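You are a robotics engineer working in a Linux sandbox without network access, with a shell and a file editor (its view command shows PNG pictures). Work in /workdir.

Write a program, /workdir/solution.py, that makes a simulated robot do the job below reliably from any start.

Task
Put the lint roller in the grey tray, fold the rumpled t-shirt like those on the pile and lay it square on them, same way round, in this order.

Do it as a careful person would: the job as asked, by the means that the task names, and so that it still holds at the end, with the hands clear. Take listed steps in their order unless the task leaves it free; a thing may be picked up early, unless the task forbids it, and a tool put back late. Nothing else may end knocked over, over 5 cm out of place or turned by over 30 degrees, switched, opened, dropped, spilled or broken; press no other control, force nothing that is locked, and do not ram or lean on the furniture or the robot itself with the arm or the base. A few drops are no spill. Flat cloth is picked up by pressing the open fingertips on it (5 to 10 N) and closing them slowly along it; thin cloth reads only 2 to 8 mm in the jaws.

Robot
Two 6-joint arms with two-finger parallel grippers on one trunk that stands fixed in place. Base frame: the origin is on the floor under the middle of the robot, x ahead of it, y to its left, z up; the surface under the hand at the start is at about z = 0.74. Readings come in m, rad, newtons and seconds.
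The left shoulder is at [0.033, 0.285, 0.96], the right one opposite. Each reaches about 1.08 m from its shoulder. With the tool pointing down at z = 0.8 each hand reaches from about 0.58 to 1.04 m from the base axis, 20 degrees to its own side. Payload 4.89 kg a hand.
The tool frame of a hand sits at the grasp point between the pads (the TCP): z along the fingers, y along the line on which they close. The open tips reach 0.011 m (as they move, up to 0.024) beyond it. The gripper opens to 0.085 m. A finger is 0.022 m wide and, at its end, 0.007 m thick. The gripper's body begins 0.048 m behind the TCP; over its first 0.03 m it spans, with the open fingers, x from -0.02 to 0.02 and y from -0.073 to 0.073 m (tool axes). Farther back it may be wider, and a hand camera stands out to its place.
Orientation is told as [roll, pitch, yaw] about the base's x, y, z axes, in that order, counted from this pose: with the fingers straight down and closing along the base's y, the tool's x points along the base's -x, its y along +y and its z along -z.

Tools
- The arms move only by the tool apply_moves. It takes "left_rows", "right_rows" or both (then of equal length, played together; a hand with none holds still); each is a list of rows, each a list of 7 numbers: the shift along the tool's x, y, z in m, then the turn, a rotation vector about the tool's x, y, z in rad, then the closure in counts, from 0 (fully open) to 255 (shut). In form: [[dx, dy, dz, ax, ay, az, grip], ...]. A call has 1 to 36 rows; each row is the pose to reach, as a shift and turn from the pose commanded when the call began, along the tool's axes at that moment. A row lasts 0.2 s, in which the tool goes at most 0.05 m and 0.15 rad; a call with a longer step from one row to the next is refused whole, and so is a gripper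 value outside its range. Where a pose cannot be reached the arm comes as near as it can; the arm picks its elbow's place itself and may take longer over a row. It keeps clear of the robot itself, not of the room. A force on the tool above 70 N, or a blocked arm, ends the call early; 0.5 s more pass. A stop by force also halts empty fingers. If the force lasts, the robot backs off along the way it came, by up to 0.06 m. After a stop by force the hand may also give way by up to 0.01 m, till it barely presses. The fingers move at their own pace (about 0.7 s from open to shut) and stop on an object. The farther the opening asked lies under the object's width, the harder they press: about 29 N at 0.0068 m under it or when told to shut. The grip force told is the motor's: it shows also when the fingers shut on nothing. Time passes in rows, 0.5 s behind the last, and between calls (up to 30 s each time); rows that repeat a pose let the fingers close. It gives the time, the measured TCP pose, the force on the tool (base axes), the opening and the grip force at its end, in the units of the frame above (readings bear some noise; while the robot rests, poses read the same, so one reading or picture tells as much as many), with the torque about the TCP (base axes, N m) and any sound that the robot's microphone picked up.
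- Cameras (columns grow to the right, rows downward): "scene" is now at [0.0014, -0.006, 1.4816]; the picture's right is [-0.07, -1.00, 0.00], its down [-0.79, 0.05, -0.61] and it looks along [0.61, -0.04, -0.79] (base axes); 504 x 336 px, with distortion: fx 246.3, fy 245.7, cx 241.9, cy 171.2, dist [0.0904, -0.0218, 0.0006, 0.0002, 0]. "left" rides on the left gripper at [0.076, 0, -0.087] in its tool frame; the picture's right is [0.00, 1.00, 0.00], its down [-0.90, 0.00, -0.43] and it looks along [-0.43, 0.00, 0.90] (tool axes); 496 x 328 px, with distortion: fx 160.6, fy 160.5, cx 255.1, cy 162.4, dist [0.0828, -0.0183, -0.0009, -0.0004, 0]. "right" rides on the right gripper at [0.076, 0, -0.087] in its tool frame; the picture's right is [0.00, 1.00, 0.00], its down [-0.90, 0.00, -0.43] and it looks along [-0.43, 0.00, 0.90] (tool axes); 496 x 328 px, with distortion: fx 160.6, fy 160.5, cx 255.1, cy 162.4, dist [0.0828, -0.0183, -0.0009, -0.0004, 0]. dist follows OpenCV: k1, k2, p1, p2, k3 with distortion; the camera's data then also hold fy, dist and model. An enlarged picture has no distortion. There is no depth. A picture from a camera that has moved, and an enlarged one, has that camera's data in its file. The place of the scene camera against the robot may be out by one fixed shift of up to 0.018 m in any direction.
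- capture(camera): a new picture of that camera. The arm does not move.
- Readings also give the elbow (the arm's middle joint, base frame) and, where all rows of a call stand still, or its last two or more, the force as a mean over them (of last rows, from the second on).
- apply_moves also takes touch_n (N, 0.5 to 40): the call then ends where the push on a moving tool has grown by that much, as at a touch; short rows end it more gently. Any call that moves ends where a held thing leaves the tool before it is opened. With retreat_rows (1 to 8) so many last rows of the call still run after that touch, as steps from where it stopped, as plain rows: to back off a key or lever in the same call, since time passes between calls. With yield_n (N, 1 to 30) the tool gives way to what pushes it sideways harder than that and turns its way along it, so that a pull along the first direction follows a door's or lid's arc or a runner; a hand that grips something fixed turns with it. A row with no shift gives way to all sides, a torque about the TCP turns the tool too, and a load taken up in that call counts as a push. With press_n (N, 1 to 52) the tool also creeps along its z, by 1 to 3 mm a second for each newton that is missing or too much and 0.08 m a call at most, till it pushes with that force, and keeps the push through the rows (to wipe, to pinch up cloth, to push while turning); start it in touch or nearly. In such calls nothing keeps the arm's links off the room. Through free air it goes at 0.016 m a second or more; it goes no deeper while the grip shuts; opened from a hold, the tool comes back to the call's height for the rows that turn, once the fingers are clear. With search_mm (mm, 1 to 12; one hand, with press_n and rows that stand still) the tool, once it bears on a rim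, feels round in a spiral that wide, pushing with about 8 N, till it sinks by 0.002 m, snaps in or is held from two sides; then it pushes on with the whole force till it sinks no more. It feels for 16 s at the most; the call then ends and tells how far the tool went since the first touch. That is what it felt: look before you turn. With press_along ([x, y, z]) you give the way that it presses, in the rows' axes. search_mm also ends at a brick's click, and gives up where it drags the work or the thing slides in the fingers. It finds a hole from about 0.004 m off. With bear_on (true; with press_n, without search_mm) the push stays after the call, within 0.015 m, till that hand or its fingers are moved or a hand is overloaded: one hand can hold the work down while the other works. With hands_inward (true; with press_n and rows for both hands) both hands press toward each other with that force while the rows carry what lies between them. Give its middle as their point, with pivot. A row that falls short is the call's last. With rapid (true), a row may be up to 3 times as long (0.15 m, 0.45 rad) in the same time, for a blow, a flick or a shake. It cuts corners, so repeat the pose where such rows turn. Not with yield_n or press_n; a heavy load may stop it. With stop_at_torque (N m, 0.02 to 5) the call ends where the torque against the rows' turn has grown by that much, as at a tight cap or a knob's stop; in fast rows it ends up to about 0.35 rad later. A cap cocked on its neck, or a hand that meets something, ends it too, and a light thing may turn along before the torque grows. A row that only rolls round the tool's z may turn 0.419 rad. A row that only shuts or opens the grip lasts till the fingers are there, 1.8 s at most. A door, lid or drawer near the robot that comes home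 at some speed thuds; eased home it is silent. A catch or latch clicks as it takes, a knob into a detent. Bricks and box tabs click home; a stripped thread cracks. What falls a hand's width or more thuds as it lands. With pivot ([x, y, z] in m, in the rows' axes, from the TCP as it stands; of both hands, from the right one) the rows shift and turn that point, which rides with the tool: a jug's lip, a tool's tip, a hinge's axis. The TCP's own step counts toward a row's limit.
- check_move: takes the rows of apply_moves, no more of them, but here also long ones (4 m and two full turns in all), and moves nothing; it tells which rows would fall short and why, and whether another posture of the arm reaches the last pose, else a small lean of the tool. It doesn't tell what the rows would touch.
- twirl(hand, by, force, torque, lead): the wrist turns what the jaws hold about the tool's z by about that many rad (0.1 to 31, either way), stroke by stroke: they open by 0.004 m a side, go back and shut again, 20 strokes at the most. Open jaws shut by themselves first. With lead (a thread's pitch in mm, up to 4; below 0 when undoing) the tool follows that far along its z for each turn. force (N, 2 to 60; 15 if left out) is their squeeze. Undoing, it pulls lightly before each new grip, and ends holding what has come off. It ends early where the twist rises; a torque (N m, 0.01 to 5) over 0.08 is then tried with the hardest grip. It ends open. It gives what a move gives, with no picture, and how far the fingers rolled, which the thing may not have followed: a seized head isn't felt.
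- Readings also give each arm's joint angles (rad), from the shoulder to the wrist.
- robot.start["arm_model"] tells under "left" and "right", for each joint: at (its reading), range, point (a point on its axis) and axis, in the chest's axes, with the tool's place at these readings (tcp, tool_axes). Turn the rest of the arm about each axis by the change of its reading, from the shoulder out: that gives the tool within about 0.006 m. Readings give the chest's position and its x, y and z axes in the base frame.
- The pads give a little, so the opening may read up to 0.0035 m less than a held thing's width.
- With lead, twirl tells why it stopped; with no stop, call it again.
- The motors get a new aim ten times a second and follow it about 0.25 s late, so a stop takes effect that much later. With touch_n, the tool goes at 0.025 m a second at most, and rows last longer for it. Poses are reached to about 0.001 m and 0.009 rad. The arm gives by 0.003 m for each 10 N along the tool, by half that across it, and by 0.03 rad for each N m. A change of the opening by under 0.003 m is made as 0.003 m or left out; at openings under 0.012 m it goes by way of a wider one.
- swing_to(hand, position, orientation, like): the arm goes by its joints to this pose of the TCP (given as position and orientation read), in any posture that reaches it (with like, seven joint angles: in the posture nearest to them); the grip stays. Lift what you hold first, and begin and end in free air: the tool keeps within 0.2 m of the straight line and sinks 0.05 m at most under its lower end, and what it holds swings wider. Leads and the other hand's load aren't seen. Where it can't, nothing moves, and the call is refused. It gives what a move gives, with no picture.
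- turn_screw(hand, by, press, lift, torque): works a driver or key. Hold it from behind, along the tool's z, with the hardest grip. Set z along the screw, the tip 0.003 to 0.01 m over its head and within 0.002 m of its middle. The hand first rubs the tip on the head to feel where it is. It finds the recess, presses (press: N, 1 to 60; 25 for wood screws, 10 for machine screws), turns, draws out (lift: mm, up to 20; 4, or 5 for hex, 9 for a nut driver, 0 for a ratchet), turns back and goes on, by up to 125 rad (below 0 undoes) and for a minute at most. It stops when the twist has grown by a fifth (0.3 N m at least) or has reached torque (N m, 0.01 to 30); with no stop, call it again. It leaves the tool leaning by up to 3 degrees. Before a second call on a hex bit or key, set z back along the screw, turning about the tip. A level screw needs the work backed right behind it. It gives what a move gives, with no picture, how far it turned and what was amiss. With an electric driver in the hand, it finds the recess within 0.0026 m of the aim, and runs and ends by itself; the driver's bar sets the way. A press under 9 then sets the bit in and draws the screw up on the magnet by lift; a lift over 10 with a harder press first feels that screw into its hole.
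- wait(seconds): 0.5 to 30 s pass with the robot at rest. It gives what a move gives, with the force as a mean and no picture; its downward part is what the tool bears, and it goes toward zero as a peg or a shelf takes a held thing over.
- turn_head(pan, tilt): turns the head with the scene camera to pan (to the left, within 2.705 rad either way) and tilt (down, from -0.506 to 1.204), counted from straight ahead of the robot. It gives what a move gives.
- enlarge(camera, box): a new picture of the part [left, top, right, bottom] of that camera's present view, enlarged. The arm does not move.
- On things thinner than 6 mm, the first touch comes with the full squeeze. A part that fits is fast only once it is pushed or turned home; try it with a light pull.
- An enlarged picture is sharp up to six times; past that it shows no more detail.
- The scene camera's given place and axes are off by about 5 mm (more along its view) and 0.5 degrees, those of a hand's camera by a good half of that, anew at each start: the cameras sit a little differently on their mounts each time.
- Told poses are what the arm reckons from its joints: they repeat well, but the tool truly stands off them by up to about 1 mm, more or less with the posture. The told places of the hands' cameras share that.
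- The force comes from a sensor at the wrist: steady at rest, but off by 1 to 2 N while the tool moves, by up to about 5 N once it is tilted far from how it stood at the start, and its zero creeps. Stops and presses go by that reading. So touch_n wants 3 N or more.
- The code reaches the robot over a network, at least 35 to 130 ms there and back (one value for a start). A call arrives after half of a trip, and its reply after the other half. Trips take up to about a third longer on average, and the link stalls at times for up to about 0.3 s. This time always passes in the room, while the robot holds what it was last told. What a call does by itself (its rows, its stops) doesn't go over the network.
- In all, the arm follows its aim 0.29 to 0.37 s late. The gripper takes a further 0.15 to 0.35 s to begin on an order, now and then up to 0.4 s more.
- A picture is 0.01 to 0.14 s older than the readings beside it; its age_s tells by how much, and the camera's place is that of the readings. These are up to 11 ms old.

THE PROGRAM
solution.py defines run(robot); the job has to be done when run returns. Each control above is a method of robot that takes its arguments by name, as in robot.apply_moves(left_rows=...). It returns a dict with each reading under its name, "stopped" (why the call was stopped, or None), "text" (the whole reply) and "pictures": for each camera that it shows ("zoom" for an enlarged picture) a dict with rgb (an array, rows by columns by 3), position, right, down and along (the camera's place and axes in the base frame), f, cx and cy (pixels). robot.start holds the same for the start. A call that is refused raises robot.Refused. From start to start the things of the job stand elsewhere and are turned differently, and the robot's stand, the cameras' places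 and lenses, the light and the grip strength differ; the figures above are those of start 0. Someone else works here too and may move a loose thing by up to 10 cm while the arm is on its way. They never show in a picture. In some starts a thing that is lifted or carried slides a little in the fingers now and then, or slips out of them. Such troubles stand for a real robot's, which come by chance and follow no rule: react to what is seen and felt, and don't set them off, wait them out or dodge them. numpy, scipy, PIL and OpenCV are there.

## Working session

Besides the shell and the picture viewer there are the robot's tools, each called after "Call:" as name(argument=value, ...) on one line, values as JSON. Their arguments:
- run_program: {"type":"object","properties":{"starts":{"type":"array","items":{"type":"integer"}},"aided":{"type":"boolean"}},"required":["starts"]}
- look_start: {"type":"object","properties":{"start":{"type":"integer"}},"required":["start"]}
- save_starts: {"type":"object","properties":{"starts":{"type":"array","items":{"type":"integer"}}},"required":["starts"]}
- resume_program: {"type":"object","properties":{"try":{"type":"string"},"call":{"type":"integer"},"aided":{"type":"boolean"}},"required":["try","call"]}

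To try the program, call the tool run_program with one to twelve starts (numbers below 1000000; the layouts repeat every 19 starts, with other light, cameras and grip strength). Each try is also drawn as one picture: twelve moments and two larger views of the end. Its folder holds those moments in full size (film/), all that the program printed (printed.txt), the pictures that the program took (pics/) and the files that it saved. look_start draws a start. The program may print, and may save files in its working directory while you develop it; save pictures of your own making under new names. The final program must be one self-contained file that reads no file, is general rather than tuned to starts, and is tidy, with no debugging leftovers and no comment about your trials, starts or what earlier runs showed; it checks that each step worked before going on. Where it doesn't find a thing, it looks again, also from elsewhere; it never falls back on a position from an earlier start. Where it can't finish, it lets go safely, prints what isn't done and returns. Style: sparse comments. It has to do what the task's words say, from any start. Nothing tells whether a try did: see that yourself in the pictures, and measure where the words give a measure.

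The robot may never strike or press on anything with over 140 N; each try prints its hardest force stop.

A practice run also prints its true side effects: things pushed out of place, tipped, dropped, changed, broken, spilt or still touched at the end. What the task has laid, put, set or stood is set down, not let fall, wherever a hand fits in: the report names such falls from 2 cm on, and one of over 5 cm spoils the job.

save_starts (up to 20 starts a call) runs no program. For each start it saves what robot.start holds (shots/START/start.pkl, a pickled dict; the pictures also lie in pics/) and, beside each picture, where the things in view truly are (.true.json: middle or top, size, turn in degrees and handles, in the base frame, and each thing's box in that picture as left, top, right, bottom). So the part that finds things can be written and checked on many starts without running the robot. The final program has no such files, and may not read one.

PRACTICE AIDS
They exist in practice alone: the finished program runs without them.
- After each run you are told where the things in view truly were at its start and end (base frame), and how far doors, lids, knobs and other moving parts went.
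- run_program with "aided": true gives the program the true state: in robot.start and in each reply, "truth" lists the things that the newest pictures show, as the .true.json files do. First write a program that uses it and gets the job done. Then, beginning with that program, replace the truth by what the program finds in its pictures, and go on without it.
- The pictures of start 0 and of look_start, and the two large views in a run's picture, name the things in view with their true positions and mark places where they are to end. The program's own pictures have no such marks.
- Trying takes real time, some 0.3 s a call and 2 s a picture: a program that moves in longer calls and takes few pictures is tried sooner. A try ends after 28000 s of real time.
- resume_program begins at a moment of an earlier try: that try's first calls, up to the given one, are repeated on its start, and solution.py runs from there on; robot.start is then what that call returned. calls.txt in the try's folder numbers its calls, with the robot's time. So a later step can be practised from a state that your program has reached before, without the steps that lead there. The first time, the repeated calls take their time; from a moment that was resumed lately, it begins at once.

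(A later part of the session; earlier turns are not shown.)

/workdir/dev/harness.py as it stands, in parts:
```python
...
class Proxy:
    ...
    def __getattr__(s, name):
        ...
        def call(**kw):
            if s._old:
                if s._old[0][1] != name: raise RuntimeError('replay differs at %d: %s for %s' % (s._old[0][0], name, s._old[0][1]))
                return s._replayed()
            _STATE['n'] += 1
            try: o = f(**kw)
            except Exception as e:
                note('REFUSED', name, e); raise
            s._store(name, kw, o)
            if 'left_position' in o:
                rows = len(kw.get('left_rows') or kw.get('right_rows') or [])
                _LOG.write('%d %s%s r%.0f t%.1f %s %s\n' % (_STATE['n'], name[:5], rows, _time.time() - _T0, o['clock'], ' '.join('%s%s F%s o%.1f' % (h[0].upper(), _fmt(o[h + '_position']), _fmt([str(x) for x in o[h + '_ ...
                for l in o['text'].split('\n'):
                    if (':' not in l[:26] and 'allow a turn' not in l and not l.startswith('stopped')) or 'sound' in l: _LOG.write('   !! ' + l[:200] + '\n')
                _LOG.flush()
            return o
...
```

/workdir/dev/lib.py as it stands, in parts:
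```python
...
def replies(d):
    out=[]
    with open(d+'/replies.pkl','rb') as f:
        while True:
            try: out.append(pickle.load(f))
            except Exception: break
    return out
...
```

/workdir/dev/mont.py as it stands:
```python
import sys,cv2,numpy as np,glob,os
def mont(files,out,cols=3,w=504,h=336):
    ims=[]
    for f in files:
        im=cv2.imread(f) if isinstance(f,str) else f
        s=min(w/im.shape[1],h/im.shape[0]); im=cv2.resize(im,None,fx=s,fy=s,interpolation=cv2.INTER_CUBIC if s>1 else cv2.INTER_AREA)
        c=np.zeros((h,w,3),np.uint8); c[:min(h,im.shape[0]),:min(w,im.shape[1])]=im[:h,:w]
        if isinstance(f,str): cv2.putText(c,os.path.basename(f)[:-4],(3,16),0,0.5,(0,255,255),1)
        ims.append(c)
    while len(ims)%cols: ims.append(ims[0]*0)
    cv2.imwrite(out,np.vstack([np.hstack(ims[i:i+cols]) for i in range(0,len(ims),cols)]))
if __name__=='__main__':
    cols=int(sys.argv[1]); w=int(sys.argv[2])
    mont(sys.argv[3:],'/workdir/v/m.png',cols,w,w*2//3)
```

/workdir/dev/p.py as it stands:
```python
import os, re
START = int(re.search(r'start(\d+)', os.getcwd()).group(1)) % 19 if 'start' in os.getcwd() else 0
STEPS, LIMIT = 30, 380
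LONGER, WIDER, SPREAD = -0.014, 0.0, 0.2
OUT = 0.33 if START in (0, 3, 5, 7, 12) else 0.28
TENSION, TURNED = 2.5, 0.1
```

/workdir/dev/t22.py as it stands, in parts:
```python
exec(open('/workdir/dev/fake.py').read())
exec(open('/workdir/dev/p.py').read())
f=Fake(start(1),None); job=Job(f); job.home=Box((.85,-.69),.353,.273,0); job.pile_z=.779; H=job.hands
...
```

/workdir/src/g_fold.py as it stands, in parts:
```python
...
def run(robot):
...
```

```bash
cd /workdir && cat src/f_cloth.py; cat dev/lib.py; cat dev/t12.py dev/t14.py
```

```text
# ---------------------------------------------------------------- handling cloth

INWARD = {'left': -np.pi / 2, 'right': np.pi / 2}
THIN, DOUBLE = 0.0034, 0.007


class ClothHands(Bench):
    """Ways to take, hang and lay cloth."""

    def stances(self, h, xy, yaw, z, play):
        """Poses whose shut fingertips touch that place, the most upright and least turned first."""
        arm = self.hands.arm[h]
        outward = wrap(heading(xy - arm.base[:2]) - yaw, np.pi)
        turns = np.linspace(0, np.clip(outward, -play, play), 1 + int(min(abs(outward), play) / 0.1))
        for turn, lean in sorted(itertools.product(turns, np.arange(-14, 15) * 0.05), key=lambda t: 2 * abs(t[0]) + abs(t[1])):
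            R = tool(yaw + turn, lean)
            p = at(xy - 0.008 * R[:2, 2], z + fingertip_depth(R, SHUT))
            if arm.reaches(p, R) and arm.reaches(p + 0.08 * UP, R):
                yield 2 * abs(turn) + abs(lean), p, R

    def stand(self, grips, z, play):
        """A pose for each grip, such that the arms keep clear of each other."""
        hands = self.hands
        options = [list(itertools.islice(self.stances(h, xy, yaw, z, play), 24)) for h, (xy, yaw) in grips.items()]
        for choice in sorted(itertools.product(*options), key=lambda choice: sum(option[0] for option in choice)):
            poses = {h: option[1:] for h, option in zip(grips, choice)}
            if all(hands.clearance({h: (poses[h][0] + dz * UP, poses[h][1]) if h in poses else (hands.p[h], hands.R[h])
                                    for h in HANDS}) > 0.003 for dz in (0, 0.08)):
                return poses
        raise OutOfReach('the shirt cannot be reached there')

    def pinch(self, grips, opening, span=0.05, play=0.3, z=None, heap=False):
        """Press on the cloth and gather it. The jaws stop short of shut: a full squeeze knots the layers."""
        hands = self.hands
        poses = self.stand(grips, self.z if z is None else z, play)
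        raised = {h: 0.4 * (opening - THIN) for h in grips}

        def pressing(width, up=0.0):
            rise = tip_length(width) - tip_length(SHUT) + up
            return {h: Goal(p + (rise + raised[h]) * UP, opening=width) for h, (p, _) in poses.items()}
        self.go(Leg({h: Goal(p + (0.17 if heap else 0.08) * UP, R, span) for h, (p, R) in poses.items()}, FAST))
        idle = {h: hands.force(h)[2] for h in grips}
        if heap:
            self.go(Leg(pressing(span, 0.05)))
            self.go(Leg(pressing(span), 0.005), touch_n=9)
            raised = {h: raised[h] + hands.p[h][2] - pressing(span)[h].p[2] for h in grips}
        else:
            self.go(Leg(pressing(span, 0.02)), Leg(pressing(span), 0.008))
        for again in (True, True, False):
            push = {h: hands.force(h)[2] - idle[h] for h in grips}
            raised = {h: max(raised[h] + 0.00035 * np.clip(push[h] - 8, -6, 25), -0.006) for h in grips}
            if min(push.values()) > 4.5 or not again:
                break
            self.go(Leg(pressing(span)))
        widths = np.linspace(span, opening, 1 + int(round((span - opening) / 0.009)))[1:]
        self.go(*[Leg(pressing(width)) for width in widths[:-1]], Leg(pressing(opening, 0.0015)),
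                Leg(pressing(opening, 0.005)))
        note('pinch', {h: (grips[h][0], push[h], 1000 * raised[h], 1000 * hands.gap(h), hands.squeeze(h), hands.force(h)[2] - idle[h]) for h in grips}) #D
        for lift in (0.012, 0.04):
            self.tighten(grips)
            self.go(Leg({h: Goal(hands.p[h] + lift * UP) for h in grips}, 0.02))
        self.tighten(grips)
        self.check_hold(*grips)

    def tighten(self, which):
        hands = self.hands
        for _ in range(2):
            loose = {h: min(hands.opening[h], hands.gap(h)) - 0.0033 for h in which if hands.squeeze(h) < 5}
            loose = {h: Goal(opening=max(opening, SHUT)) for h, opening in loose.items() if opening > -0.0003}
            if not loose:
                return
            self.go(Leg(loose))
            note('tightened', {h: (1000 * hands.opening[h], 1000 * hands.gap(h), hands.squeeze(h)) for h in loose}) #D

    def check_hold(self, *which):
        note('hold', {h: (1000 * self.hands.gap(h), self.hands.squeeze(h)) for h in which}) #D
        for h in which:
            if not self.hands.holds(h):
                raise Trouble(f'the {h} hand does not hold the shirt')

    def at_tip(self, h, tip, inward, inset=0.018):
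        """A grip just inside a tip of the outline that closes across the tip."""
        middle = 0.5 * INWARD[h]
        return tip + inset * inward, middle + wrap(heading(inward) - middle, np.pi)

    def ends_of(self, line, turn=INWARD, ahead=0.0):
        """Grips at both ends of a line that runs across its heading."""
        ends = {h: line.place(ahead, SIDE[h] * line.width / 2) for h in HANDS}
        return {h: (xy, self.hands.arm[h].within_roll(xy, line.yaw + turn[h])) for h, xy in ends.items()}

    def abreast(self, line, ahead, height, pace=0.048, turn=INWARD):
        """Both hands side by side, the line's width apart, at that place along its heading."""
        goals = {}
        for h, (xy, yaw) in self.ends_of(line, turn, ahead).items():
            p, R = at(xy, self.z + height), tool(yaw)
            leaning = self.hands.arm[h].lean_to_reach(p, R)
            goals[h] = Goal(p if leaning is None else p - tip_length(SHUT) * (leaning - R)[:, 2], R)
        return Leg(goals, pace)

    def lean_for(self, *legs):
        """The most that a hand must lean at the ends of these legs; infinite where no lean will do."""
        leans = []
        for leg in legs:
            try:
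                poses = self.hands.posture({h: (goal.p, goal.R) for h, goal in leg.goals.items()}, {})
            except Trouble:
                return np.inf
            if self.hands.clearance(poses) < 0:
                return np.inf
            leans += [np.arccos(min(-R[2, 2], 1)) for _, R in poses.values()]
        return max(leans)

    def swing(self, line, to, height, turn=INWARD):
        """Legs that carry and turn the line between the hands to another place."""
        steps = max(2, int(abs(to.yaw - line.yaw) / 0.3))
        return [self.abreast(Box(line.centre + u * (to.centre - line.centre), 0, to.width, line.yaw + u * (to.yaw - line.yaw)),
                             0, height, turn=turn) for u in np.arange(1, steps + 1) / steps]

    def tauten(self, line, ahead, height, tension, most):
        """Draw the hands apart till the cloth between them pulls with that force."""
        hands = self.hands

        def pull():
            return (hands.force('right') - hands.force('left'))[:2] @ across(along(line.yaw)) / 2
        self.go(self.abreast(line, ahead, height))
        self.check_hold(*HANDS)
        slack, felt = pull(), 0.0
        while line.width < most:
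            line.width += np.clip((tension - felt) / 90, 0.008, 0.025)
            self.go(self.abreast(line, ahead, height))
            felt = pull() - slack
            note('taut', line.width, felt, hands.squeeze('left'), hands.squeeze('right')) #D
            if felt > tension - 0.3:
                return
        raise Trouble('the shirt does not come taut between the hands')

    def let_go(self, way, stroke=0.045):
        """Open a little and stroke the held edge down flat."""
        p, step = dict(self.hands.p), at(way, 0)
        self.go(Leg({h: Goal(p[h] + 0.012 * step + 0.002 * UP, opening=0.03) for h in HANDS}, rows=3),
                Leg({h: Goal(p[h] + stroke * step + 0.004 * UP) for h in HANDS}, 0.02),
                Leg({h: Goal(p[h] + 0.7 * stroke * step + 0.1 * UP) for h in HANDS}))

    def room(self):
        """The right and left bounds of the free part of the table."""
        return self.pile.corners()[:, 1].max(), self.tray.corners()[:, 1].min()

    def centred(self, right, left):
        """The y nearest to the robot's middle that leaves that much room on either side."""
        low, high = self.room()
        return np.clip(0.0, low + right, high - left) if low + right < high - left else (low + right + high - left) / 2

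    def free_part(self):
        grid = self.grid
        return self.on_table(grid, 0.002) & ~grid.fill(self.pile.corners(0.016)) & ~grid.fill(self.tray.corners())

    def see_shirt(self, pictures):
        top = Map(self.grid, pictures, self.z + 0.006)
        save('top', top.rgb) #D
        note('truth', true_shirt() and (true_shirt()['own_corners'], true_shirt()['neck'], true_shirt()['lies_open'], true_shirt()['top_z'])) #D
        parts = self.grid.blobs(agreed_cloth(self.grid, pictures, top.z, self.free_part()), 0.004)
        return Shirt(top, ndimage.binary_fill_holes(parts[0])) if parts else None

    def look(self, place):
        """The shirt as the free hands' cameras see it from above; None if it is not on the free part of the table."""
        near, (right, left) = self.table[0], self.room()
        for x, y in (place, (near + 0.3, right + 0.05), (near + 0.3, left - 0.2)):
            goals = {h: self.over(h, (min(x, 0.8), y + 0.21 * SIDE[h]), 0.42) for h in HANDS}
            self.go(Leg({h: Goal(goal.p, tool(INWARD[h]), OPEN) for h, goal in goals.items()}, FAST))
            pictures = [self.picture(h) for h in HANDS]
            seen = find_table(Map(self.grid, pictures, self.z))
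            if seen is not None and seen[0] < near:
                self.table = (seen[0], *self.table[1:])
            shirt = self.see_shirt(pictures)
            if shirt is not None:
                return shirt
        return None

    def take_up(self, shirt):
        """One hand takes the shirt by an end, or off the pile if it is not seen beside that. Returns the hand."""
        if shirt is None:
            spot, z = self.pile.place(self.dice.uniform(-0.1, 0.05), self.dice.uniform(0.04, 0.11)), self.pile_z
            grips = {h: (spot, 0.0) for h in HANDS}
        else:
            spot, z = shirt.sharpest_tip(self.free_part()), self.z
            grips = {h: self.at_tip(h, spot, shirt.inward(spot), self.dice.uniform(0.014, 0.028)) for h in HANDS}
        effort = {h: next(self.stances(h, *grips[h], z, 1.6), [np.inf])[0] + self.dice.uniform(0, 0.4) for h in HANDS}
        h = min(HANDS, key=effort.get)
        self.go(Leg({OTHER[h]: self.rest(OTHER[h])}, FAST))
        self.pinch({h: grips[h]}, 0.0045, play=1.6, z=z, heap=True)
        return h

    def hang(self, h, y):
        """Raise this hand till the shirt hangs free, as near to that y as it reaches."""
        arm, near = self.hands.arm[h], self.table[0]
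        p = np.array([max(near + 0.2, 0.55), y, self.z + 0.84])
        while arm.lean_to_reach(p, tool()) is None and abs(p[1] - arm.base[1]) > 0.01:
            p[:2] = max(p[0] - 0.012, near + 0.12), p[1] + 0.01 * np.sign(arm.base[1] - p[1])
        self.go(Leg({h: Goal(at(self.hands.p[h], max(self.hands.p[h][2], self.z + 0.3)))}),
                Leg({h: Goal(p, tool()), OTHER[h]: self.rest(OTHER[h])}), Leg({h: Goal()}, rows=2))
        self.check_hold(h)
        return p[:2]

    def take_lowest(self, h):
        """Hang the shirt from this hand, trail its lower end on the table and take that with the other."""
        other, hands = OTHER[h], self.hands
        right, left = self.room()
        x, y = self.hang(h, max(right + 0.12, -0.12) if h == 'left' else min(max(right + 0.42, 0.1), left - 0.12))
        note('hang', hands.p[h], true_shirt() and (true_shirt()['own_corners'], true_shirt()['neck'])) #D
        trail = np.clip(left + 0.03 - y, 0.3, 0.44) if h == 'left' else 0.44
        view = self.over(other, (x + 0.03, y - (0.44 - trail) / 2 * SIDE[h]), 0.33)
        self.go(Leg({h: Goal((max(x, self.table[0] + 0.2), y + trail * SIDE[h], self.z + 0.84 - 0.95 * trail)), other: view}))
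        for attempt in range(3):
            self.check_hold(h)
            shirt = self.see_shirt([self.picture(other)])
            ends = [] if shirt is None else shirt.outline[(hands.p[h][1] - shirt.outline[:, 1]) * SIDE[h] > 0.1]
            if len(ends):
                tip = ends[np.argmax(np.linalg.norm(ends - hands.p[h][:2], axis=1))]
                try:
                    return self.pinch({other: self.at_tip(other, tip, shirt.inward(tip), 0.018 + 0.008 * attempt)}, THIN, play=1.6)
                except Trouble as trouble:
                    print('Trying the lower end again:', trouble)
                    note('TROUBLE', trouble) #D
            self.go(Leg({other: Goal(hands.p[other] + 0.03 * UP, opening=0.05)}),
                    Leg({h: Goal(hands.p[h] - 0.05 * UP), other: view}))
        raise Trouble('the lower end of the shirt could not be taken')

    def put_down(self, h):
        """This hand lays its end down and lets go, while the other holds on."""
        other, hands = OTHER[h], self.hands
        right, left = self.room()
        x = max(self.table[0] + 0.18, min(hands.p[h][0], 0.7))
        y = np.clip(hands.p[other][1] + 0.35 * SIDE[h], right + 0.1, left - 0.1)
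        aside = (x, y - 0.35 * SIDE[h], np.clip(hands.p[other][2], self.z + 0.12, self.z + 0.3))
        self.go(Leg({h: Goal((x, y, self.z + 0.1)), other: Goal(aside)}), Leg({h: Goal(opening=0.05)}, rows=2),
                Leg({h: Goal((x, y + 0.05 * SIDE[h], self.z + 0.25))}))

    def stretch(self, y, yaw, length, depth, tension, overhang=-0.06):
        """Hold the shirt taut between the hands. Returns the line at which they are to lay it, as far off as they reach."""
        hands = self.hands
        near, far = self.table[:2]
        line = Box((min(near + depth + 0.16, far - 0.14), y), 0, length, yaw)
        while line.centre[0] > near and self.lean_for(self.abreast(line, 0.045, 0.045)) > (
                0.3 if line.centre[0] > near + depth - overhang else 0.9):
            line.centre[0] -= 0.01
        most, line.width = length + 0.14, length - 0.09
        self.go(Leg({h: Goal(at(hands.p[h], max(hands.p[h][2], self.z + 0.22))) for h in HANDS}))
        self.tauten(line, max(self.run_up(line, depth), near + 0.08 - line.centre[0]), depth + 0.1, tension, most)
        self.picture('scene') #D
        return line

    def run_up(self, line, depth):
        """How far before the line the drag begins."""
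        return max(-depth - 0.16, (0.33 + line.width / 2 * abs(np.sin(line.yaw)) - line.centre[0]) / np.cos(line.yaw))

    def lay_out(self, line, depth, tension):
        """Drag the taut shirt away from the robot onto the table and let go."""
        legs = [self.abreast(line, self.run_up(line, depth), depth + 0.03), self.abreast(line, -0.14, 0.1),
                self.abreast(line, 0, 0.055, 0.03)]
        line.width -= 0.01 * tension + 0.01
        self.go(*legs, self.abreast(line, 0, 0.042))
        self.check_hold(*HANDS)
        self.let_go(along(line.yaw))

    def lay_aside(self, h):
        """Lay the shirt that this hand holds in a heap on the free part of the table."""
        y = self.centred(0.3, 0.2)
        x = self.hang(h, y)[0]
        x = max(x, self.table[0] + 0.2)
        self.go(Leg({h: Goal((x, y, self.z + 0.62))}), Leg({h: Goal((x + 0.1, y, self.z + 0.12))}))

    def put_all_down(self):
        """Whatever is still held is laid on the free part of the table; the hands end open and raised."""
        hands = self.hands
        holding = [h for h in HANDS if hands.holds(h)]
        self.go(Leg({h: Goal(hands.p[h] + 0.03 * UP, opening=None if h in holding else 0.05) for h in HANDS}))
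        if any(hands.p[h][2] > self.z + 0.16 or hands.p[h][1] < self.room()[0] for h in holding):
            self.go(Leg({h: Goal(at(hands.p[h], max(hands.p[h][2], self.z + 0.3))) for h in HANDS}))
            if len(holding) == 1:
                self.lay_aside(*holding)
            else:
                line = Box((max(self.table[0] + 0.2, 0.5), self.centred(0.3, 0.2)), 0, 0.25, 0.0)
                self.go(self.abreast(line, 0, 0.55), self.abreast(line, 0.13, 0.12))
        elif holding:
            self.go(Leg({h: Goal(at(hands.p[h], self.z + 0.045)) for h in holding}))
        self.open_up()

    def open_up(self):
        hands = self.hands
        self.go(Leg({h: Goal(opening=0.05) for h in HANDS}),
                Leg({h: Goal(at(hands.p[h], max(hands.p[h][2], self.z + 0.25))) for h in HANDS}))
import pickle,time,types,glob,sys,json,os
sys.path.insert(0,'/workdir/dev')
from mont import mont
for f in sorted(glob.glob('/workdir/src/*.py')): exec(compile(open(f).read(),f,'exec'))
def start(i): return pickle.load(open(f'/workdir/shots/{i}/start.pkl','rb'))
def truth(i):
    d={}
    for c in ('scene','left','right'):
        for t in json.load(open(f'/workdir/shots/{i}/pics/000_{c}.true.json'))['things']:
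            if 'centre' in t and not (t['name'].startswith('folded') and t['centre'][2]<0.76): d[t['name']]=t
    return d
def show(im):
    return np.ascontiguousarray(im[::-1,::-1,::-1] if im.ndim==3 else np.dstack([np.uint8(im[::-1,::-1])*(255 if im.dtype==bool else 1)]*3))
def note(*a): print('#',*[np.round(x,3) if isinstance(x,(float,np.ndarray,np.floating)) else x for x in a])
def save(*a,**k): pass
def keep(*a,**k): pass
def replies(d):
    out=[]
    with open(d+'/replies.pkl','rb') as f:
        while True:
            try: out.append(pickle.load(f))
            except Exception: break
    return out
def pics_of(d, want=None):
    """labelled pictures of a run: list of (n, camera, picture, reading, truth)"""
    R=replies(d); st=R[0][3]; H=Hands(types.SimpleNamespace(start=st)); cast={}; out=[]
    for n,name,kw,o in R:
        if 'left_position' in o: H.now=o
        for c,p in o['pictures'].items():
            cam=kw.get('camera',c)
            if want is not None and n not in want and n>0: continue
            p=dict(p,rgb=cv2.imdecode(p['rgb'],1),doubt=float(cam=='scene')); p['hidden']=robot_mask(p,H)
            if cam not in cast: cast[cam]=colour_cast([p])
            p['cast']=cast[cam]
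            t=[t for t in o.get('truth') or [] if t['name']=='blue work t-shirt']
            out.append((n,cam,p,H.now,t[0] if t else None))
    return out
def true_pile(): return None
def true_shirt(): return None
exec(open('/workdir/dev/lib.py').read())
def shirt_of(pics,grid,free):
    tops=[Map(grid,[p],0.744) for p in pics]; cloth=[t.cloth(free) for t in tops]
    mask=np.any(cloth,0)&~np.any([t.seen&~c for t,c in zip(tops,cloth)],0)
    parts=grid.blobs(mask,0.004); top=Map(grid,pics,0.744)
    return top,Shirt(top,ndimage.binary_fill_holes(parts[0]))
ims=[]
for d in sorted(glob.glob('runs/011_start*'))+['runs/009_start0']:
    P=[p for p in pics_of(d) if p[0]>26 and p[1] in HANDS and p[2]['f']<200]
    for a,b in zip(P,P[1:]):
        if not(a[1]=='left' and b[1]=='right' and b[0]==a[0]+1): continue
        pics=[a[2],b[2]]; c=(pics[0]['position']+pics[1]['position'])[:2]/2
        g=Grid(c-(0.42,0.47),c+(0.42,0.47),0.003)
        try: top,S=shirt_of(pics,g,g.fill(Box(c,.84,.84,0).corners()))
        except IndexError: continue
        t0=time.time(); im=show(top.rgb); im=cv2.resize(im,None,fx=2,fy=2); px=lambda q: tuple(np.int32(2*(np.array(g.shape[::-1])-1-g.pixels(q))))
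        info=[]
        for reach in (0.14,0.11):
            S.miss=0; F=S.collar() if reach>.12 else S.folded(); info.append(round(S.miss*1000,1))
            if F:
                info+= [round(np.degrees(F.yaw)),round(S.cover(F),2)]
                for u in np.linspace(-reach,reach,21): cv2.circle(im,px(F.place(top_edge(u),u)),1,(0,0,255) if reach>.15 else (0,255,0),-1)
                if reach>.15: cv2.polylines(im,[np.array([px(F.place(v,u)) for v,u in ((-.28,.245),(-.66,.245),(-.66,-.245),(-.28,-.245))])],False,(0,0,255))
        cv2.circle(im,px(S.sharpest_tip()),5,(0,255,255),2)
        print(d,a[0],info,S.printed,round(time.time()-t0,2)); ims.append(im)
mont(ims,'v/m.png',6,314,282)
"""see_tray / measure_pile offline on saved pictures"""
exec(open('/workdir/dev/lib.py').read())
ims=[]
for d in sorted(glob.glob('runs/011_start*'))+sorted(glob.glob('runs/012_start*')):
    R=replies(d); T={}
    for n,name,kw,o in R:
        for t in o.get('truth') or []:
            if 'centre' in t: T.setdefault(t['name'],[]).append((n,t))
    if 'grey tray' not in T: continue
    tc=np.array(T['grey tray'][0][1]['centre'][:2])
    for n,cam,p,now,_ in pics_of(d,range(1,32)):
        if n==0: continue
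        if cam=='left' and p['f']<200 and norm(p['position'][:2]-tc)<0.25 and p['position'][2]<1.22:
            g=Grid(tc-.3,tc+.3,.003); top=Map(g,[p],0.768); tb=g.fill(Box(tc+(0,-.03),.42,.54,0).corners())
            tray=find_tray(top,tb); roll=find_roll(top,g.fill((tray or Box(tc,.3,.12,0)).corners(.08)))
            r=[t for m,t in T.get('lint roller',[]) if m<=n]
            print(d,n,tray and np.round([*tray.centre,tray.length,tray.width],3),roll and np.round([*roll.centre,roll.length,roll.width,np.degrees(roll.yaw)],3),r and (r[-1]['centre'],r[-1]['yaw']))
        if cam=='zoom' or p['f']>300:
            pc=np.array([t for m,t in T['folded blue t-shirt'] if t['centre'][2]>.76][0]['centre'][:2]) if 'folded blue t-shirt' in T else None
            if pc is None: continue
            g=Grid(pc-.33,pc+.33,.002); top=Map(g,[p],.775); m=find_pile(top,g.fill(Box(pc,.53,.46,0).corners()))
            if m is None: continue
            S=Shirt(top,m); b=S.folded()
            print('   pile',d,n,b and np.round([*(b.centre-pc),b.length,b.width,np.degrees(b.yaw),S.proud(b),S.collar_left],3),round(S.miss*1e3,1),whole(top,m))
```

```bash
cd /workdir && cat > dev/t15.py <<'EOF'
"""replay the recorded replies of a run to the present code, as long as the calls agree"""
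exec(open('/workdir/dev/lib.py').read()); exec(open('/workdir/dev/p.py').read())
import traceback as _tb
class Stop(BaseException): pass
class Fake:
    class Refused(Exception): pass
    def __init__(s,d): s.R=replies(d); s.start=s.dec(s.R.pop(0)[3])
    def dec(s,o): return dict(o,pictures={c:dict(p,rgb=cv2.imdecode(p['rgb'],1)) for c,p in o['pictures'].items()})
    def __getattr__(s,name):
        def call(**kw):
            if not s.R: raise Stop
            n,nm,k,o=s.R.pop(0)
            if nm!=name or k.get('camera')!=kw.get('camera'): print('differs at',n,nm,name); raise Stop
            return s.dec(o)
        return call
for d in sys.argv[1:]:
    print(d)
    try: run(Fake(d))
    except Stop: pass
EOF
ls runs | tail -30; python3 dev/t15.py runs/019_start5 runs/014_start* 2>&1 | cut -c1-200 | head -60
```

```text
011_start2
011_start3
011_start5
011_start6
011_start8
011_start9
012_start10
012_start12
012_start14
012_start3
012_start4
012_start7
013_start6
014_start0
014_start1
014_start12
014_start14
014_start15
014_start17
014_start2
014_start3
014_start5
014_start6
014_start7
014_start9
015_start5
016_start5
017_start5
018_start5
019_start5
runs/019_start5
# pile [ 0.735 -0.629] 0.352 0.274 -0.363 0.778 [-0.019  0.029] 74.28 None
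# tray (array([0.63855213, 0.19500825]), 0.29844433069229126, 0.12813496589660645, np.float64(0.8550950884819033)) None
# roller [ 0.796 -0.323] -21.616
Trying the lint roller again: the lint roller is no longer there
# TROUBLE the lint roller is no longer there
# tray (array([0.63856971, 0.19348013]), 0.2983461618423462, 0.13090401887893677, np.float64(0.7957214117050203)) None
# roller [ 0.791 -0.385] -18.908
# roller gap 0.051 [ 0.824 -0.396  0.768]
# tray (array([0.63849998, 0.1925    ]), 0.296999990940094, 0.1289999932050705, np.float64(0.0)) (array([0.70450002, 0.1895    ]), 0.10500001907348633, 0.04500000178813934, np.float64(0.0))
# tray gap 0.004
# tray (array([0.63849998, 0.3545    ]), 0.296999990940094, 0.13499999046325684, np.float64(0.0)) (array([0.70449996, 0.34999996]), 0.10500000417232513, 0.04199998825788498, np.float64(0.0))
# truth None
# state None (np.float64(0.01574299501273148), np.False_) False 0
# pinch {'right': (array([ 0.56684238, -0.04568829]), np.float64(0.6000000000000001), np.float64(-5.860000000000004), 84.7, 0.1, np.float64(0.30000000000000004))}
# tightened {'right': (np.float64(1.1999999999999997), 84.7, 0.1)}
# hold {'right': (84.7, 0.2)}
Trying the shirt again: the right hand does not hold the shirt
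# TROUBLE the right hand does not hold the shirt
differs at 54 capture apply_moves
runs/014_start0
# pile [ 0.614 -0.58 ] 0.351 0.274 -1.912 0.778 [-0.018  0.03 ] 74.44 None
# tray (array([0.53649998, 0.19549999]), 0.296999990940094, 0.1289999932050705, np.float64(0.0)) None
# roller [ 0.688 -0.334] -161.055
# roller gap 0.051 [ 0.655 -0.346  0.768]
# tray (array([0.53649998, 0.19549999]), 0.296999990940094, 0.1289999932050705, np.float64(0.0)) (array([0.48549998, 0.19549999]), 0.10499998927116394, 0.04500000178813934, np.float64(0.0))
# tray gap 0.004
# tray (array([0.53649998, 0.35600001]), 0.296999990940094, 0.13199999928474426, np.float64(0.0)) (array([0.48549998, 0.359     ]), 0.10499998927116394, 0.04799997806549072, np.float64(0.0))
# truth None
# state None (np.float64(0.014613132752631361), np.False_) False 0
# pinch {'right': (array([ 0.37576271, -0.0677131 ]), np.float64(-0.09999999999999998), np.float64(-5.860000000000004), 85.2, 0.1, np.float64(-0.19999999999999998))}
# tightened {'right': (np.float64(1.1999999999999997), 85.2, 0.1)}
differs at 44 capture apply_moves
runs/014_start1
# pile [ 0.848 -0.69 ] 0.348 0.273 -2.66 0.78 [-0.017  0.03 ] 72.04 None
# tray (array([0.77950001, 0.1295    ]), 0.30299997329711914, 0.15900000929832458, np.float64(0.0)) None
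# roller [ 0.819 -0.416] 6.949
# roller gap 0.051 [ 0.854 -0.412  0.768]
# tray (array([0.77950001, 0.12499999]), 0.30299997329711914, 0.15599998831748962, np.float64(0.0)) (array([0.83500004, 0.125     ]), 0.10799998044967651, 0.04800000041723251, np.float64(0.0))
# tray gap 0.004
# tray (array([0.78100002, 0.317     ]), 0.30000001192092896, 0.14399999380111694, np.float64(0.0)) (array([0.838     , 0.30949998]), 0.10800004005432129, 0.04499998688697815, np.float64(0.0))
# truth None
# state None (np.float64(0.012819474903578206), np.False_) False 0
# pinch {'right': (array([ 0.61826998, -0.07721546]), np.float64(0.4), np.float64(-5.860000000000004), 85.1, 0.0, np.float64(0.4))}
# tightened {'right': (np.float64(1.1999999999999997), 85.1, 0.1)}
Trying the shirt again: stopped in row 10 (left hand): the held thing left the tool; the commanded pose is now the measured one
# TROUBLE stopped in row 10 (left hand): the held thing left the tool; the commanded pose is now the measured one
# truth None
# state None (np.float64(0.007493025625837128), np.False_) False 0
# pinch {'left': (array([0.62192239, 0.22037678]), np.float64(5.5), np.float64(-0.43500000000000405), 4.0, 5.3, np.float64(0.3))}
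# tightened {'left': (np.float64(0.7000000000000001), 4.0, 5.4)}
# hold {'left': (4.0, 5.3)}
# hold {'left': (3.5, 4.7)}
# hang [ 0.762 -0.12   1.58 ] None
# hold {'left': (3.5, 3.8)}
# truth None
# pinch {'right': (array([0.8794124 , 0.02623411]), np.float64(8.4), np.float64(0.14000000000000012), 3.5, 39.3, np.float64(0.30000000000000004))}
# hold {'right': (3.5, 38.7)}
Trying the shirt again: stopped in row 12 (left hand): the arm was blocked (arm near the other arm); the commanded pose is now the measured one
# TROUBLE stopped in row 12 (left hand): the arm was blocked (arm near the other arm); the commanded pose is now the measured one
```

Call:
run_program(starts=[190,191,192,193,195,196,197,199,202,204,205,207], aided=true)

```text
start 190: the program ran to its end; ended at 422 s after 216 calls; force stops 0; side effects: none; picture: runs/020_start190/film.png
truly, at the start (base frame, m): lint roller middle [0.689, -0.331, 0.766], turned -161.0 degrees; grey tray top [0.535, 0.2, 0.744], turned 0.0 degrees; blue work t-shirt middle [0.496, -0.105, 0.781], its own corners (two of the hem, then the upper outer ends) [[0.36, -0.061, 0.742], [0.496, -0.086, 0.741], [0.41, -0.182, 0.743], [0.426, -0.026, 0.741]], the middle of its top edge [0.636, -0.114, 0.749], 13% lying open; grey tray middle [0.535, 0.2, 0.755], turned 0.0 degrees; folded blue t-shirt middle [0.617, -0.577, 0.769], turned -92.0 degrees; folded blue t-shirt middle [0.634, -0.576, 0.749], turned -95.0 degrees
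truly, at the end (base frame, m): lint roller middle [0.533, 0.191, 0.77], turned -180.0 degrees; grey tray top [0.536, 0.195, 0.744], turned 0.0 degrees; blue work t-shirt middle [0.702, -0.071, 0.748], its own corners (two of the hem, then the upper outer ends) [[0.921, 0.283, 0.743], [0.583, 0.134, 0.741], [0.436, -0.194, 0.741], [0.976, -0.273, 0.749]], the middle of its top edge [0.664, -0.318, 0.742], 69% lying open; folded blue t-shirt middle [0.617, -0.577, 0.769], turned -92.0 degrees; folded blue t-shirt middle [0.634, -0.576, 0.749], turned -95.0 degrees
Trying the shirt again: stopped in row 8 (right hand): the held thing left the tool; the commanded pose is now the measured one
Not done: the shirt is not folded on the pile (the shirt does not come to lie neatly on the pile)

start 191: the program ran to its end; ended at 538 s after 337 calls; force stops 0; side effects: ww pile was pushed out of place; picture: runs/020_start191/film.png
truly, at the start (base frame, m): lint roller middle [0.811, -0.42, 0.766], turned 7.0 degrees; grey tray top [0.785, 0.15, 0.744], turned 0.0 degrees; blue work t-shirt middle [0.728, -0.142, 0.781], its own corners (two of the hem, then the upper outer ends) [[0.601, -0.076, 0.742], [0.731, -0.124, 0.741], [0.63, -0.203, 0.743], [0.673, -0.052, 0.741]], the middle of its top edge [0.865, -0.174, 0.749], 13% lying open; grey tray middle [0.785, 0.15, 0.755], turned 0.0 degrees
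truly, at the end (base frame, m): lint roller middle [0.765, 0.147, 0.77], turned 3.0 degrees; grey tray top [0.784, 0.154, 0.744], turned 0.0 degrees; blue work t-shirt middle [0.8, 0.017, 0.784], its own corners (two of the hem, then the upper outer ends) [[0.83, 0.093, 0.758], [0.869, 0.047, 0.773], [0.857, -0.031, 0.747], [0.813, 0.075, 0.742]], the middle of its top edge [0.872, 0.049, 0.786], 12% lying open
Trying the lint roller again: the lint roller is no longer there
Trying the shirt again: the pile is not in sight
Not done: the shirt is not folded on the pile (the shirt does not come to lie neatly on the pile)
Not done: the pile is not back in its place (the pile does not come to its place)

start 192: the program ran to its end; ended at 463 s after 248 calls; force stops 0; side effects: none; picture: runs/020_start192/film.png
truly, at the start (base frame, m): lint roller middle [0.65, 0.101, 0.766], turned -21.0 degrees; grey tray top [0.635, 0.7, 0.744], turned 0.0 degrees; blue work t-shirt middle [0.643, 0.406, 0.781], its own corners (two of the hem, then the upper outer ends) [[0.533, 0.496, 0.742], [0.65, 0.423, 0.741], [0.535, 0.366, 0.743], [0.608, 0.504, 0.741]], the middle of its top edge [0.77, 0.346, 0.749], 13% lying open; grey tray middle [0.635, 0.7, 0.755], turned 0.0 degrees; folded blue t-shirt middle [0.672, -0.168, 0.769], turned -88.0 degrees; folded blue t-shirt middle [0.689, -0.162, 0.749], turned -91.0 degrees
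truly, at the end (base frame, m): lint roller middle [0.636, 0.691, 0.77], turned 0.0 degrees; grey tray top [0.634, 0.695, 0.744], turned 0.0 degrees; blue work t-shirt middle [0.794, 0.335, 0.746], its own corners (two of the hem, then the upper outer ends) [[1.021, -0.058, 0.744], [0.622, 0.144, 0.754], [0.728, 0.635, 0.758], [0.562, 0.199, 0.747]], the middle of its top edge [0.682, 0.56, 0.742], 56% lying open
Trying the shirt again: a move fell short
Trying the shirt again: a move fell short
Trying the shirt again: a move fell short
Trying the shirt again: a move fell short
Trying the shirt again: a move fell short
Trying the shirt again: a move fell short
Trying the shirt again: a move fell short
Trying the shirt again: a move fell short
Trying the shirt again: a move fell short
Trying the shirt again: a move fell short
Trying the shirt again: a move fell short
Trying the shirt again: a move fell short
Trying the shirt again: a move fell short
Trying the shirt again: a move fell short
Trying the shirt again: a move fell short
Trying the shirt again: a move fell short
Trying the shirt again: a move fell short
Trying the shirt again: a move fell short
Trying the shirt again: stopped in row 16 (right hand): the held thing left the tool; the commanded pose is now the measured one
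Not done: the shirt is not folded on the pile (the shirt does not come to lie neatly on the pile)

start 193: the program ran to its end; ended at 377 s after 218 calls; force stops 0; side effects: none; picture: runs/020_start193/film.png
truly, at the start (base frame, m): lint roller middle [0.685, -0.221, 0.766], turned 8.0 degrees; grey tray top [0.585, 0.35, 0.744], turned 0.0 degrees; blue work t-shirt middle [0.539, 0.032, 0.781], its own corners (two of the hem, then the upper outer ends) [[0.415, 0.104, 0.742], [0.543, 0.05, 0.741], [0.439, -0.025, 0.743], [0.488, 0.124, 0.741]], the middle of its top edge [0.674, -0.006, 0.749], 13% lying open; grey tray middle [0.585, 0.35, 0.755], turned 0.0 degrees
truly, at the end (base frame, m): lint roller middle [0.573, 0.338, 0.77], turned 0.0 degrees; grey tray top [0.585, 0.346, 0.744], turned 0.0 degrees; blue work t-shirt middle [0.627, -0.497, 0.791], its own corners (two of the hem, then the upper outer ends) [[0.745, -0.437, 0.794], [0.735, -0.544, 0.783], [0.695, -0.471, 0.78], [0.662, -0.534, 0.793]], the middle of its top edge [0.814, -0.502, 0.781], 30% lying open; folded blue t-shirt middle [0.647, -0.486, 0.769], turned -95.0 degrees; grey tray middle [0.585, 0.346, 0.755], turned 0.0 degrees; folded blue t-shirt middle [0.663, -0.493, 0.749], turned -96.0 degrees
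Trying the shirt again: the right hand does not hold the shirt

start 195: the program ran to its end; ended at 352 s after 189 calls; force stops 0; side effects: none; picture: runs/020_start195/film.png
truly, at the start (base frame, m): lint roller middle [0.789, -0.33, 0.766], turned -22.0 degrees; grey tray top [0.635, 0.2, 0.744], turned 0.0 degrees; blue work t-shirt middle [0.665, -0.124, 0.781], its own corners (two of the hem, then the upper outer ends) [[0.56, -0.028, 0.742], [0.673, -0.107, 0.741], [0.555, -0.158, 0.743], [0.635, -0.023, 0.741]], the middle of its top edge [0.789, -0.19, 0.749], 13% lying open; grey tray middle [0.635, 0.2, 0.755], turned 0.0 degrees
truly, at the end (base frame, m): lint roller middle [0.631, 0.208, 0.77], turned 1.0 degrees; grey tray top [0.635, 0.208, 0.744], turned 0.0 degrees; blue work t-shirt middle [0.71, -0.649, 0.791], its own corners (two of the hem, then the upper outer ends) [[0.84, -0.614, 0.783], [0.832, -0.684, 0.781], [0.744, -0.622, 0.78], [0.785, -0.701, 0.795]], the middle of its top edge [0.895, -0.656, 0.781], 29% lying open

start 196: the program ran to its end; ended at 563 s after 264 calls; force stops 0; side effects: none; picture: runs/020_start196/film.png
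truly, at the start (base frame, m): lint roller middle [0.5, -0.269, 0.766], turned 17.0 degrees; grey tray top [0.435, 0.3, 0.744], turned 0.0 degrees; blue work t-shirt middle [0.417, 0.005, 0.781], its own corners (two of the hem, then the upper outer ends) [[0.275, -0.008, 0.742], [0.41, 0.022, 0.741], [0.369, -0.099, 0.743], [0.322, 0.051, 0.741]], the middle of its top edge [0.549, 0.053, 0.749], 13% lying open; grey tray middle [0.435, 0.3, 0.755], turned 0.0 degrees; folded blue t-shirt middle [0.456, -0.548, 0.769], turned -83.0 degrees; folded blue t-shirt middle [0.471, -0.535, 0.749], turned -86.0 degrees
truly, at the end (base frame, m): lint roller middle [0.431, 0.293, 0.77], turned 0.0 degrees; grey tray top [0.436, 0.298, 0.744], turned 0.0 degrees; blue work t-shirt middle [0.731, -0.11, 0.753], its own corners (two of the hem, then the upper outer ends) [[0.651, -0.181, 0.745], [0.848, -0.347, 0.761], [0.507, -0.292, 0.755], [0.91, 0.158, 0.759]], the middle of its top edge [0.594, 0.046, 0.744], 47% lying open; folded blue t-shirt middle [0.456, -0.548, 0.769], turned -83.0 degrees; folded blue t-shirt middle [0.471, -0.535, 0.749], turned -86.0 degrees; grey tray middle [0.436, 0.298, 0.755], turned 0.0 degrees
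Trying the shirt again: stopped in row 1 (left hand): the held thing left the tool; the commanded pose is now the measured one
Trying the shirt again: stopped in row 11 (left hand): the held thing left the tool; the commanded pose is now the measured one
Not done: the shirt is not folded on the pile (the shirt does not come to lie neatly on the pile)

start 197: the program ran to its end; ended at 304 s after 178 calls; force stops 0; side effects: none; picture: runs/020_start197/film.png
truly, at the start (base frame, m): lint roller middle [0.594, -0.213, 0.766], turned -22.0 degrees; grey tray top [0.585, 0.35, 0.744], turned 0.0 degrees; blue work t-shirt middle [0.568, 0.07, 0.781], its own corners (two of the hem, then the upper outer ends) [[0.441, 0.136, 0.742], [0.571, 0.088, 0.741], [0.47, 0.009, 0.743], [0.513, 0.16, 0.741]], the middle of its top edge [0.705, 0.038, 0.749], 13% lying open; grey tray middle [0.585, 0.35, 0.755], turned 0.0 degrees; folded blue t-shirt middle [0.679, -0.485, 0.769], turned -80.0 degrees
truly, at the end (base frame, m): lint roller middle [0.585, 0.35, 0.77], turned 0.0 degrees; grey tray top [0.586, 0.354, 0.744], turned 0.0 degrees; blue work t-shirt middle [0.677, -0.504, 0.792], its own corners (two of the hem, then the upper outer ends) [[0.817, -0.455, 0.781], [0.819, -0.526, 0.781], [0.699, -0.473, 0.78], [0.763, -0.54, 0.789]], the middle of its top edge [0.852, -0.481, 0.781], 28% lying open; grey tray middle [0.586, 0.354, 0.755], turned 0.0 degrees; folded blue t-shirt middle [0.681, -0.487, 0.769], turned -81.0 degrees

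start 199: the program ran to its end; ended at 432 s after 244 calls; force stops 0; side effects: none; picture: runs/020_start199/film.png
truly, at the start (base frame, m): lint roller middle [0.542, 0.239, 0.766], turned -5.0 degrees; grey tray top [0.585, 0.75, 0.744], turned 0.0 degrees; blue work t-shirt middle [0.565, 0.439, 0.781], its own corners (two of the hem, then the upper outer ends) [[0.425, 0.468, 0.742], [0.563, 0.458, 0.741], [0.488, 0.353, 0.743], [0.488, 0.51, 0.741]], the middle of its top edge [0.705, 0.445, 0.749], 13% lying open; folded blue t-shirt middle [0.645, -0.085, 0.769], turned -88.0 degrees; folded blue t-shirt middle [0.662, -0.079, 0.749], turned -91.0 degrees
truly, at the end (base frame, m): lint roller middle [0.586, 0.75, 0.77], turned 0.0 degrees; grey tray top [0.586, 0.754, 0.744], turned 0.0 degrees; blue work t-shirt middle [0.649, 0.295, 0.775], its own corners (two of the hem, then the upper outer ends) [[0.581, 0.49, 0.742], [0.592, 0.148, 0.747], [0.64, 0.133, 0.742], [0.652, 0.437, 0.749]], the middle of its top edge [0.667, 0.27, 0.742], 18% lying open; grey tray middle [0.586, 0.754, 0.755], turned 0.0 degrees
Trying the shirt again: a move fell short
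Not done: the shirt is not folded on the pile (the shirt does not come to lie neatly on the pile)
Not done: the pile is not back in its place (the pile is not in sight)

start 202: the program ran to its end; ended at 425 s after 236 calls; force stops 0; side effects: none; picture: runs/020_start202/film.png
truly, at the start (base frame, m): lint roller middle [0.744, -0.318, 0.766], turned -8.0 degrees; grey tray top [0.585, 0.25, 0.744], turned 0.0 degrees; blue work t-shirt middle [0.529, -0.063, 0.781], its own corners (two of the hem, then the upper outer ends) [[0.399, -0.004, 0.742], [0.532, -0.045, 0.741], [0.434, -0.13, 0.743], [0.47, 0.023, 0.741]], the middle of its top edge [0.667, -0.089, 0.749], 13% lying open; grey tray middle [0.585, 0.25, 0.755], turned 0.0 degrees; folded blue t-shirt middle [0.656, -0.59, 0.769], turned -88.0 degrees; folded blue t-shirt middle [0.673, -0.584, 0.749], turned -91.0 degrees
truly, at the end (base frame, m): lint roller middle [0.578, 0.248, 0.77], turned 0.0 degrees; grey tray top [0.584, 0.253, 0.744], turned 0.0 degrees; blue work t-shirt middle [0.713, -0.089, 0.746], its own corners (two of the hem, then the upper outer ends) [[0.924, 0.284, 0.754], [0.52, 0.19, 0.742], [0.407, -0.231, 0.741], [1.037, -0.274, 0.76]], the middle of its top edge [0.696, -0.349, 0.742], 81% lying open; folded blue t-shirt middle [0.656, -0.59, 0.769], turned -88.0 degrees; folded blue t-shirt middle [0.673, -0.584, 0.749], turned -91.0 degrees
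Not done: the shirt is not folded on the pile (the shirt does not come to lie neatly on the pile)

start 204: the program ran to its end; ended at 431 s after 218 calls; force stops 0; side effects: none; picture: runs/020_start204/film.png
truly, at the start (base frame, m): lint roller middle [0.844, -0.266, 0.766], turned -15.0 degrees; grey tray top [0.685, 0.25, 0.744], turned 0.0 degrees; blue work t-shirt middle [0.636, -0.054, 0.781], its own corners (two of the hem, then the upper outer ends) [[0.496, -0.023, 0.742], [0.634, -0.035, 0.741], [0.558, -0.139, 0.743], [0.559, 0.018, 0.741]], the middle of its top edge [0.776, -0.049, 0.749], 13% lying open; grey tray middle [0.685, 0.25, 0.755], turned 0.0 degrees; folded blue t-shirt middle [0.699, -0.605, 0.769], turned -88.0 degrees; folded blue t-shirt middle [0.716, -0.599, 0.749], turned -90.0 degrees
truly, at the end (base frame, m): lint roller middle [0.677, 0.24, 0.77], turned 0.0 degrees; grey tray top [0.686, 0.246, 0.744], turned 0.0 degrees; blue work t-shirt middle [0.779, -0.029, 0.745], its own corners (two of the hem, then the upper outer ends) [[0.564, -0.367, 0.744], [1.011, -0.362, 0.748], [0.969, 0.188, 0.749], [0.444, 0.134, 0.707]], the middle of its top edge [0.781, 0.181, 0.758], 82% lying open; folded blue t-shirt middle [0.699, -0.605, 0.769], turned -88.0 degrees
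Trying the shirt again: stopped in row 14 (left hand): the held thing left the tool; the commanded pose is now the measured one
Not done: the shirt is not folded on the pile (the shirt does not come to lie neatly on the pile)

start 205: the program ran to its end; ended at 429 s after 235 calls; force stops 0; side effects: none; picture: runs/020_start205/film.png
truly, at the start (base frame, m): lint roller middle [0.696, -0.122, 0.766], turned 18.0 degrees; grey tray top [0.685, 0.45, 0.744], turned 0.0 degrees; blue work t-shirt middle [0.692, 0.06, 0.781], its own corners (two of the hem, then the upper outer ends) [[0.553, 0.092, 0.742], [0.691, 0.079, 0.741], [0.612, -0.024, 0.743], [0.616, 0.133, 0.741]], the middle of its top edge [0.832, 0.063, 0.749], 13% lying open; grey tray middle [0.685, 0.45, 0.755], turned 0.0 degrees; folded blue t-shirt middle [0.778, -0.379, 0.769], turned -94.0 degrees; folded blue t-shirt middle [0.795, -0.382, 0.749], turned -97.0 degrees
truly, at the end (base frame, m): lint roller middle [0.681, 0.419, 0.77], turned 1.0 degrees; grey tray top [0.685, 0.438, 0.744], turned 0.0 degrees; blue work t-shirt middle [0.856, 0.18, 0.747], its own corners (two of the hem, then the upper outer ends) [[0.614, -0.047, 0.742], [1.022, -0.218, 0.742], [0.707, 0.195, 0.742], [0.686, 0.356, 0.77]], the middle of its top edge [0.915, 0.481, 0.742], 56% lying open
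Trying the shirt again: stopped in row 24 (right hand): the held thing left the tool; the commanded pose is now the measured one
Not done: the shirt is not folded on the pile (the shirt does not come to lie neatly on the pile)

start 207: the program ran to its end; ended at 408 s after 222 calls; force stops 0; side effects: none; picture: runs/020_start207/film.png
truly, at the start (base frame, m): lint roller middle [0.594, -0.272, 0.766], turned -169.0 degrees; grey tray top [0.585, 0.25, 0.744], turned 0.0 degrees; blue work t-shirt middle [0.55, -0.038, 0.781], its own corners (two of the hem, then the upper outer ends) [[0.41, -0.009, 0.742], [0.548, -0.019, 0.741], [0.473, -0.124, 0.743], [0.472, 0.033, 0.741]], the middle of its top edge [0.69, -0.031, 0.749], 13% lying open; folded blue t-shirt middle [0.606, -0.545, 0.769], turned -91.0 degrees; grey tray middle [0.585, 0.25, 0.755], turned 0.0 degrees; folded blue t-shirt middle [0.623, -0.543, 0.749], turned -94.0 degrees
truly, at the end (base frame, m): lint roller middle [0.582, 0.237, 0.77], turned 180.0 degrees; grey tray top [0.583, 0.246, 0.744], turned 0.0 degrees; blue work t-shirt middle [0.582, -0.557, 0.792], its own corners (two of the hem, then the upper outer ends) [[0.732, -0.525, 0.785], [0.73, -0.6, 0.781], [0.608, -0.525, 0.78], [0.636, -0.61, 0.788]], the middle of its top edge [0.761, -0.554, 0.781], 28% lying open; folded blue t-shirt middle [0.603, -0.545, 0.769], turned -91.0 degrees; folded blue t-shirt middle [0.618, -0.547, 0.749], turned -92.0 degrees
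Trying the shirt again: the right hand does not hold the shirt
Trying the shirt again: stopped in row 3 (right hand): the held thing left the tool; the commanded pose is now the measured one
```

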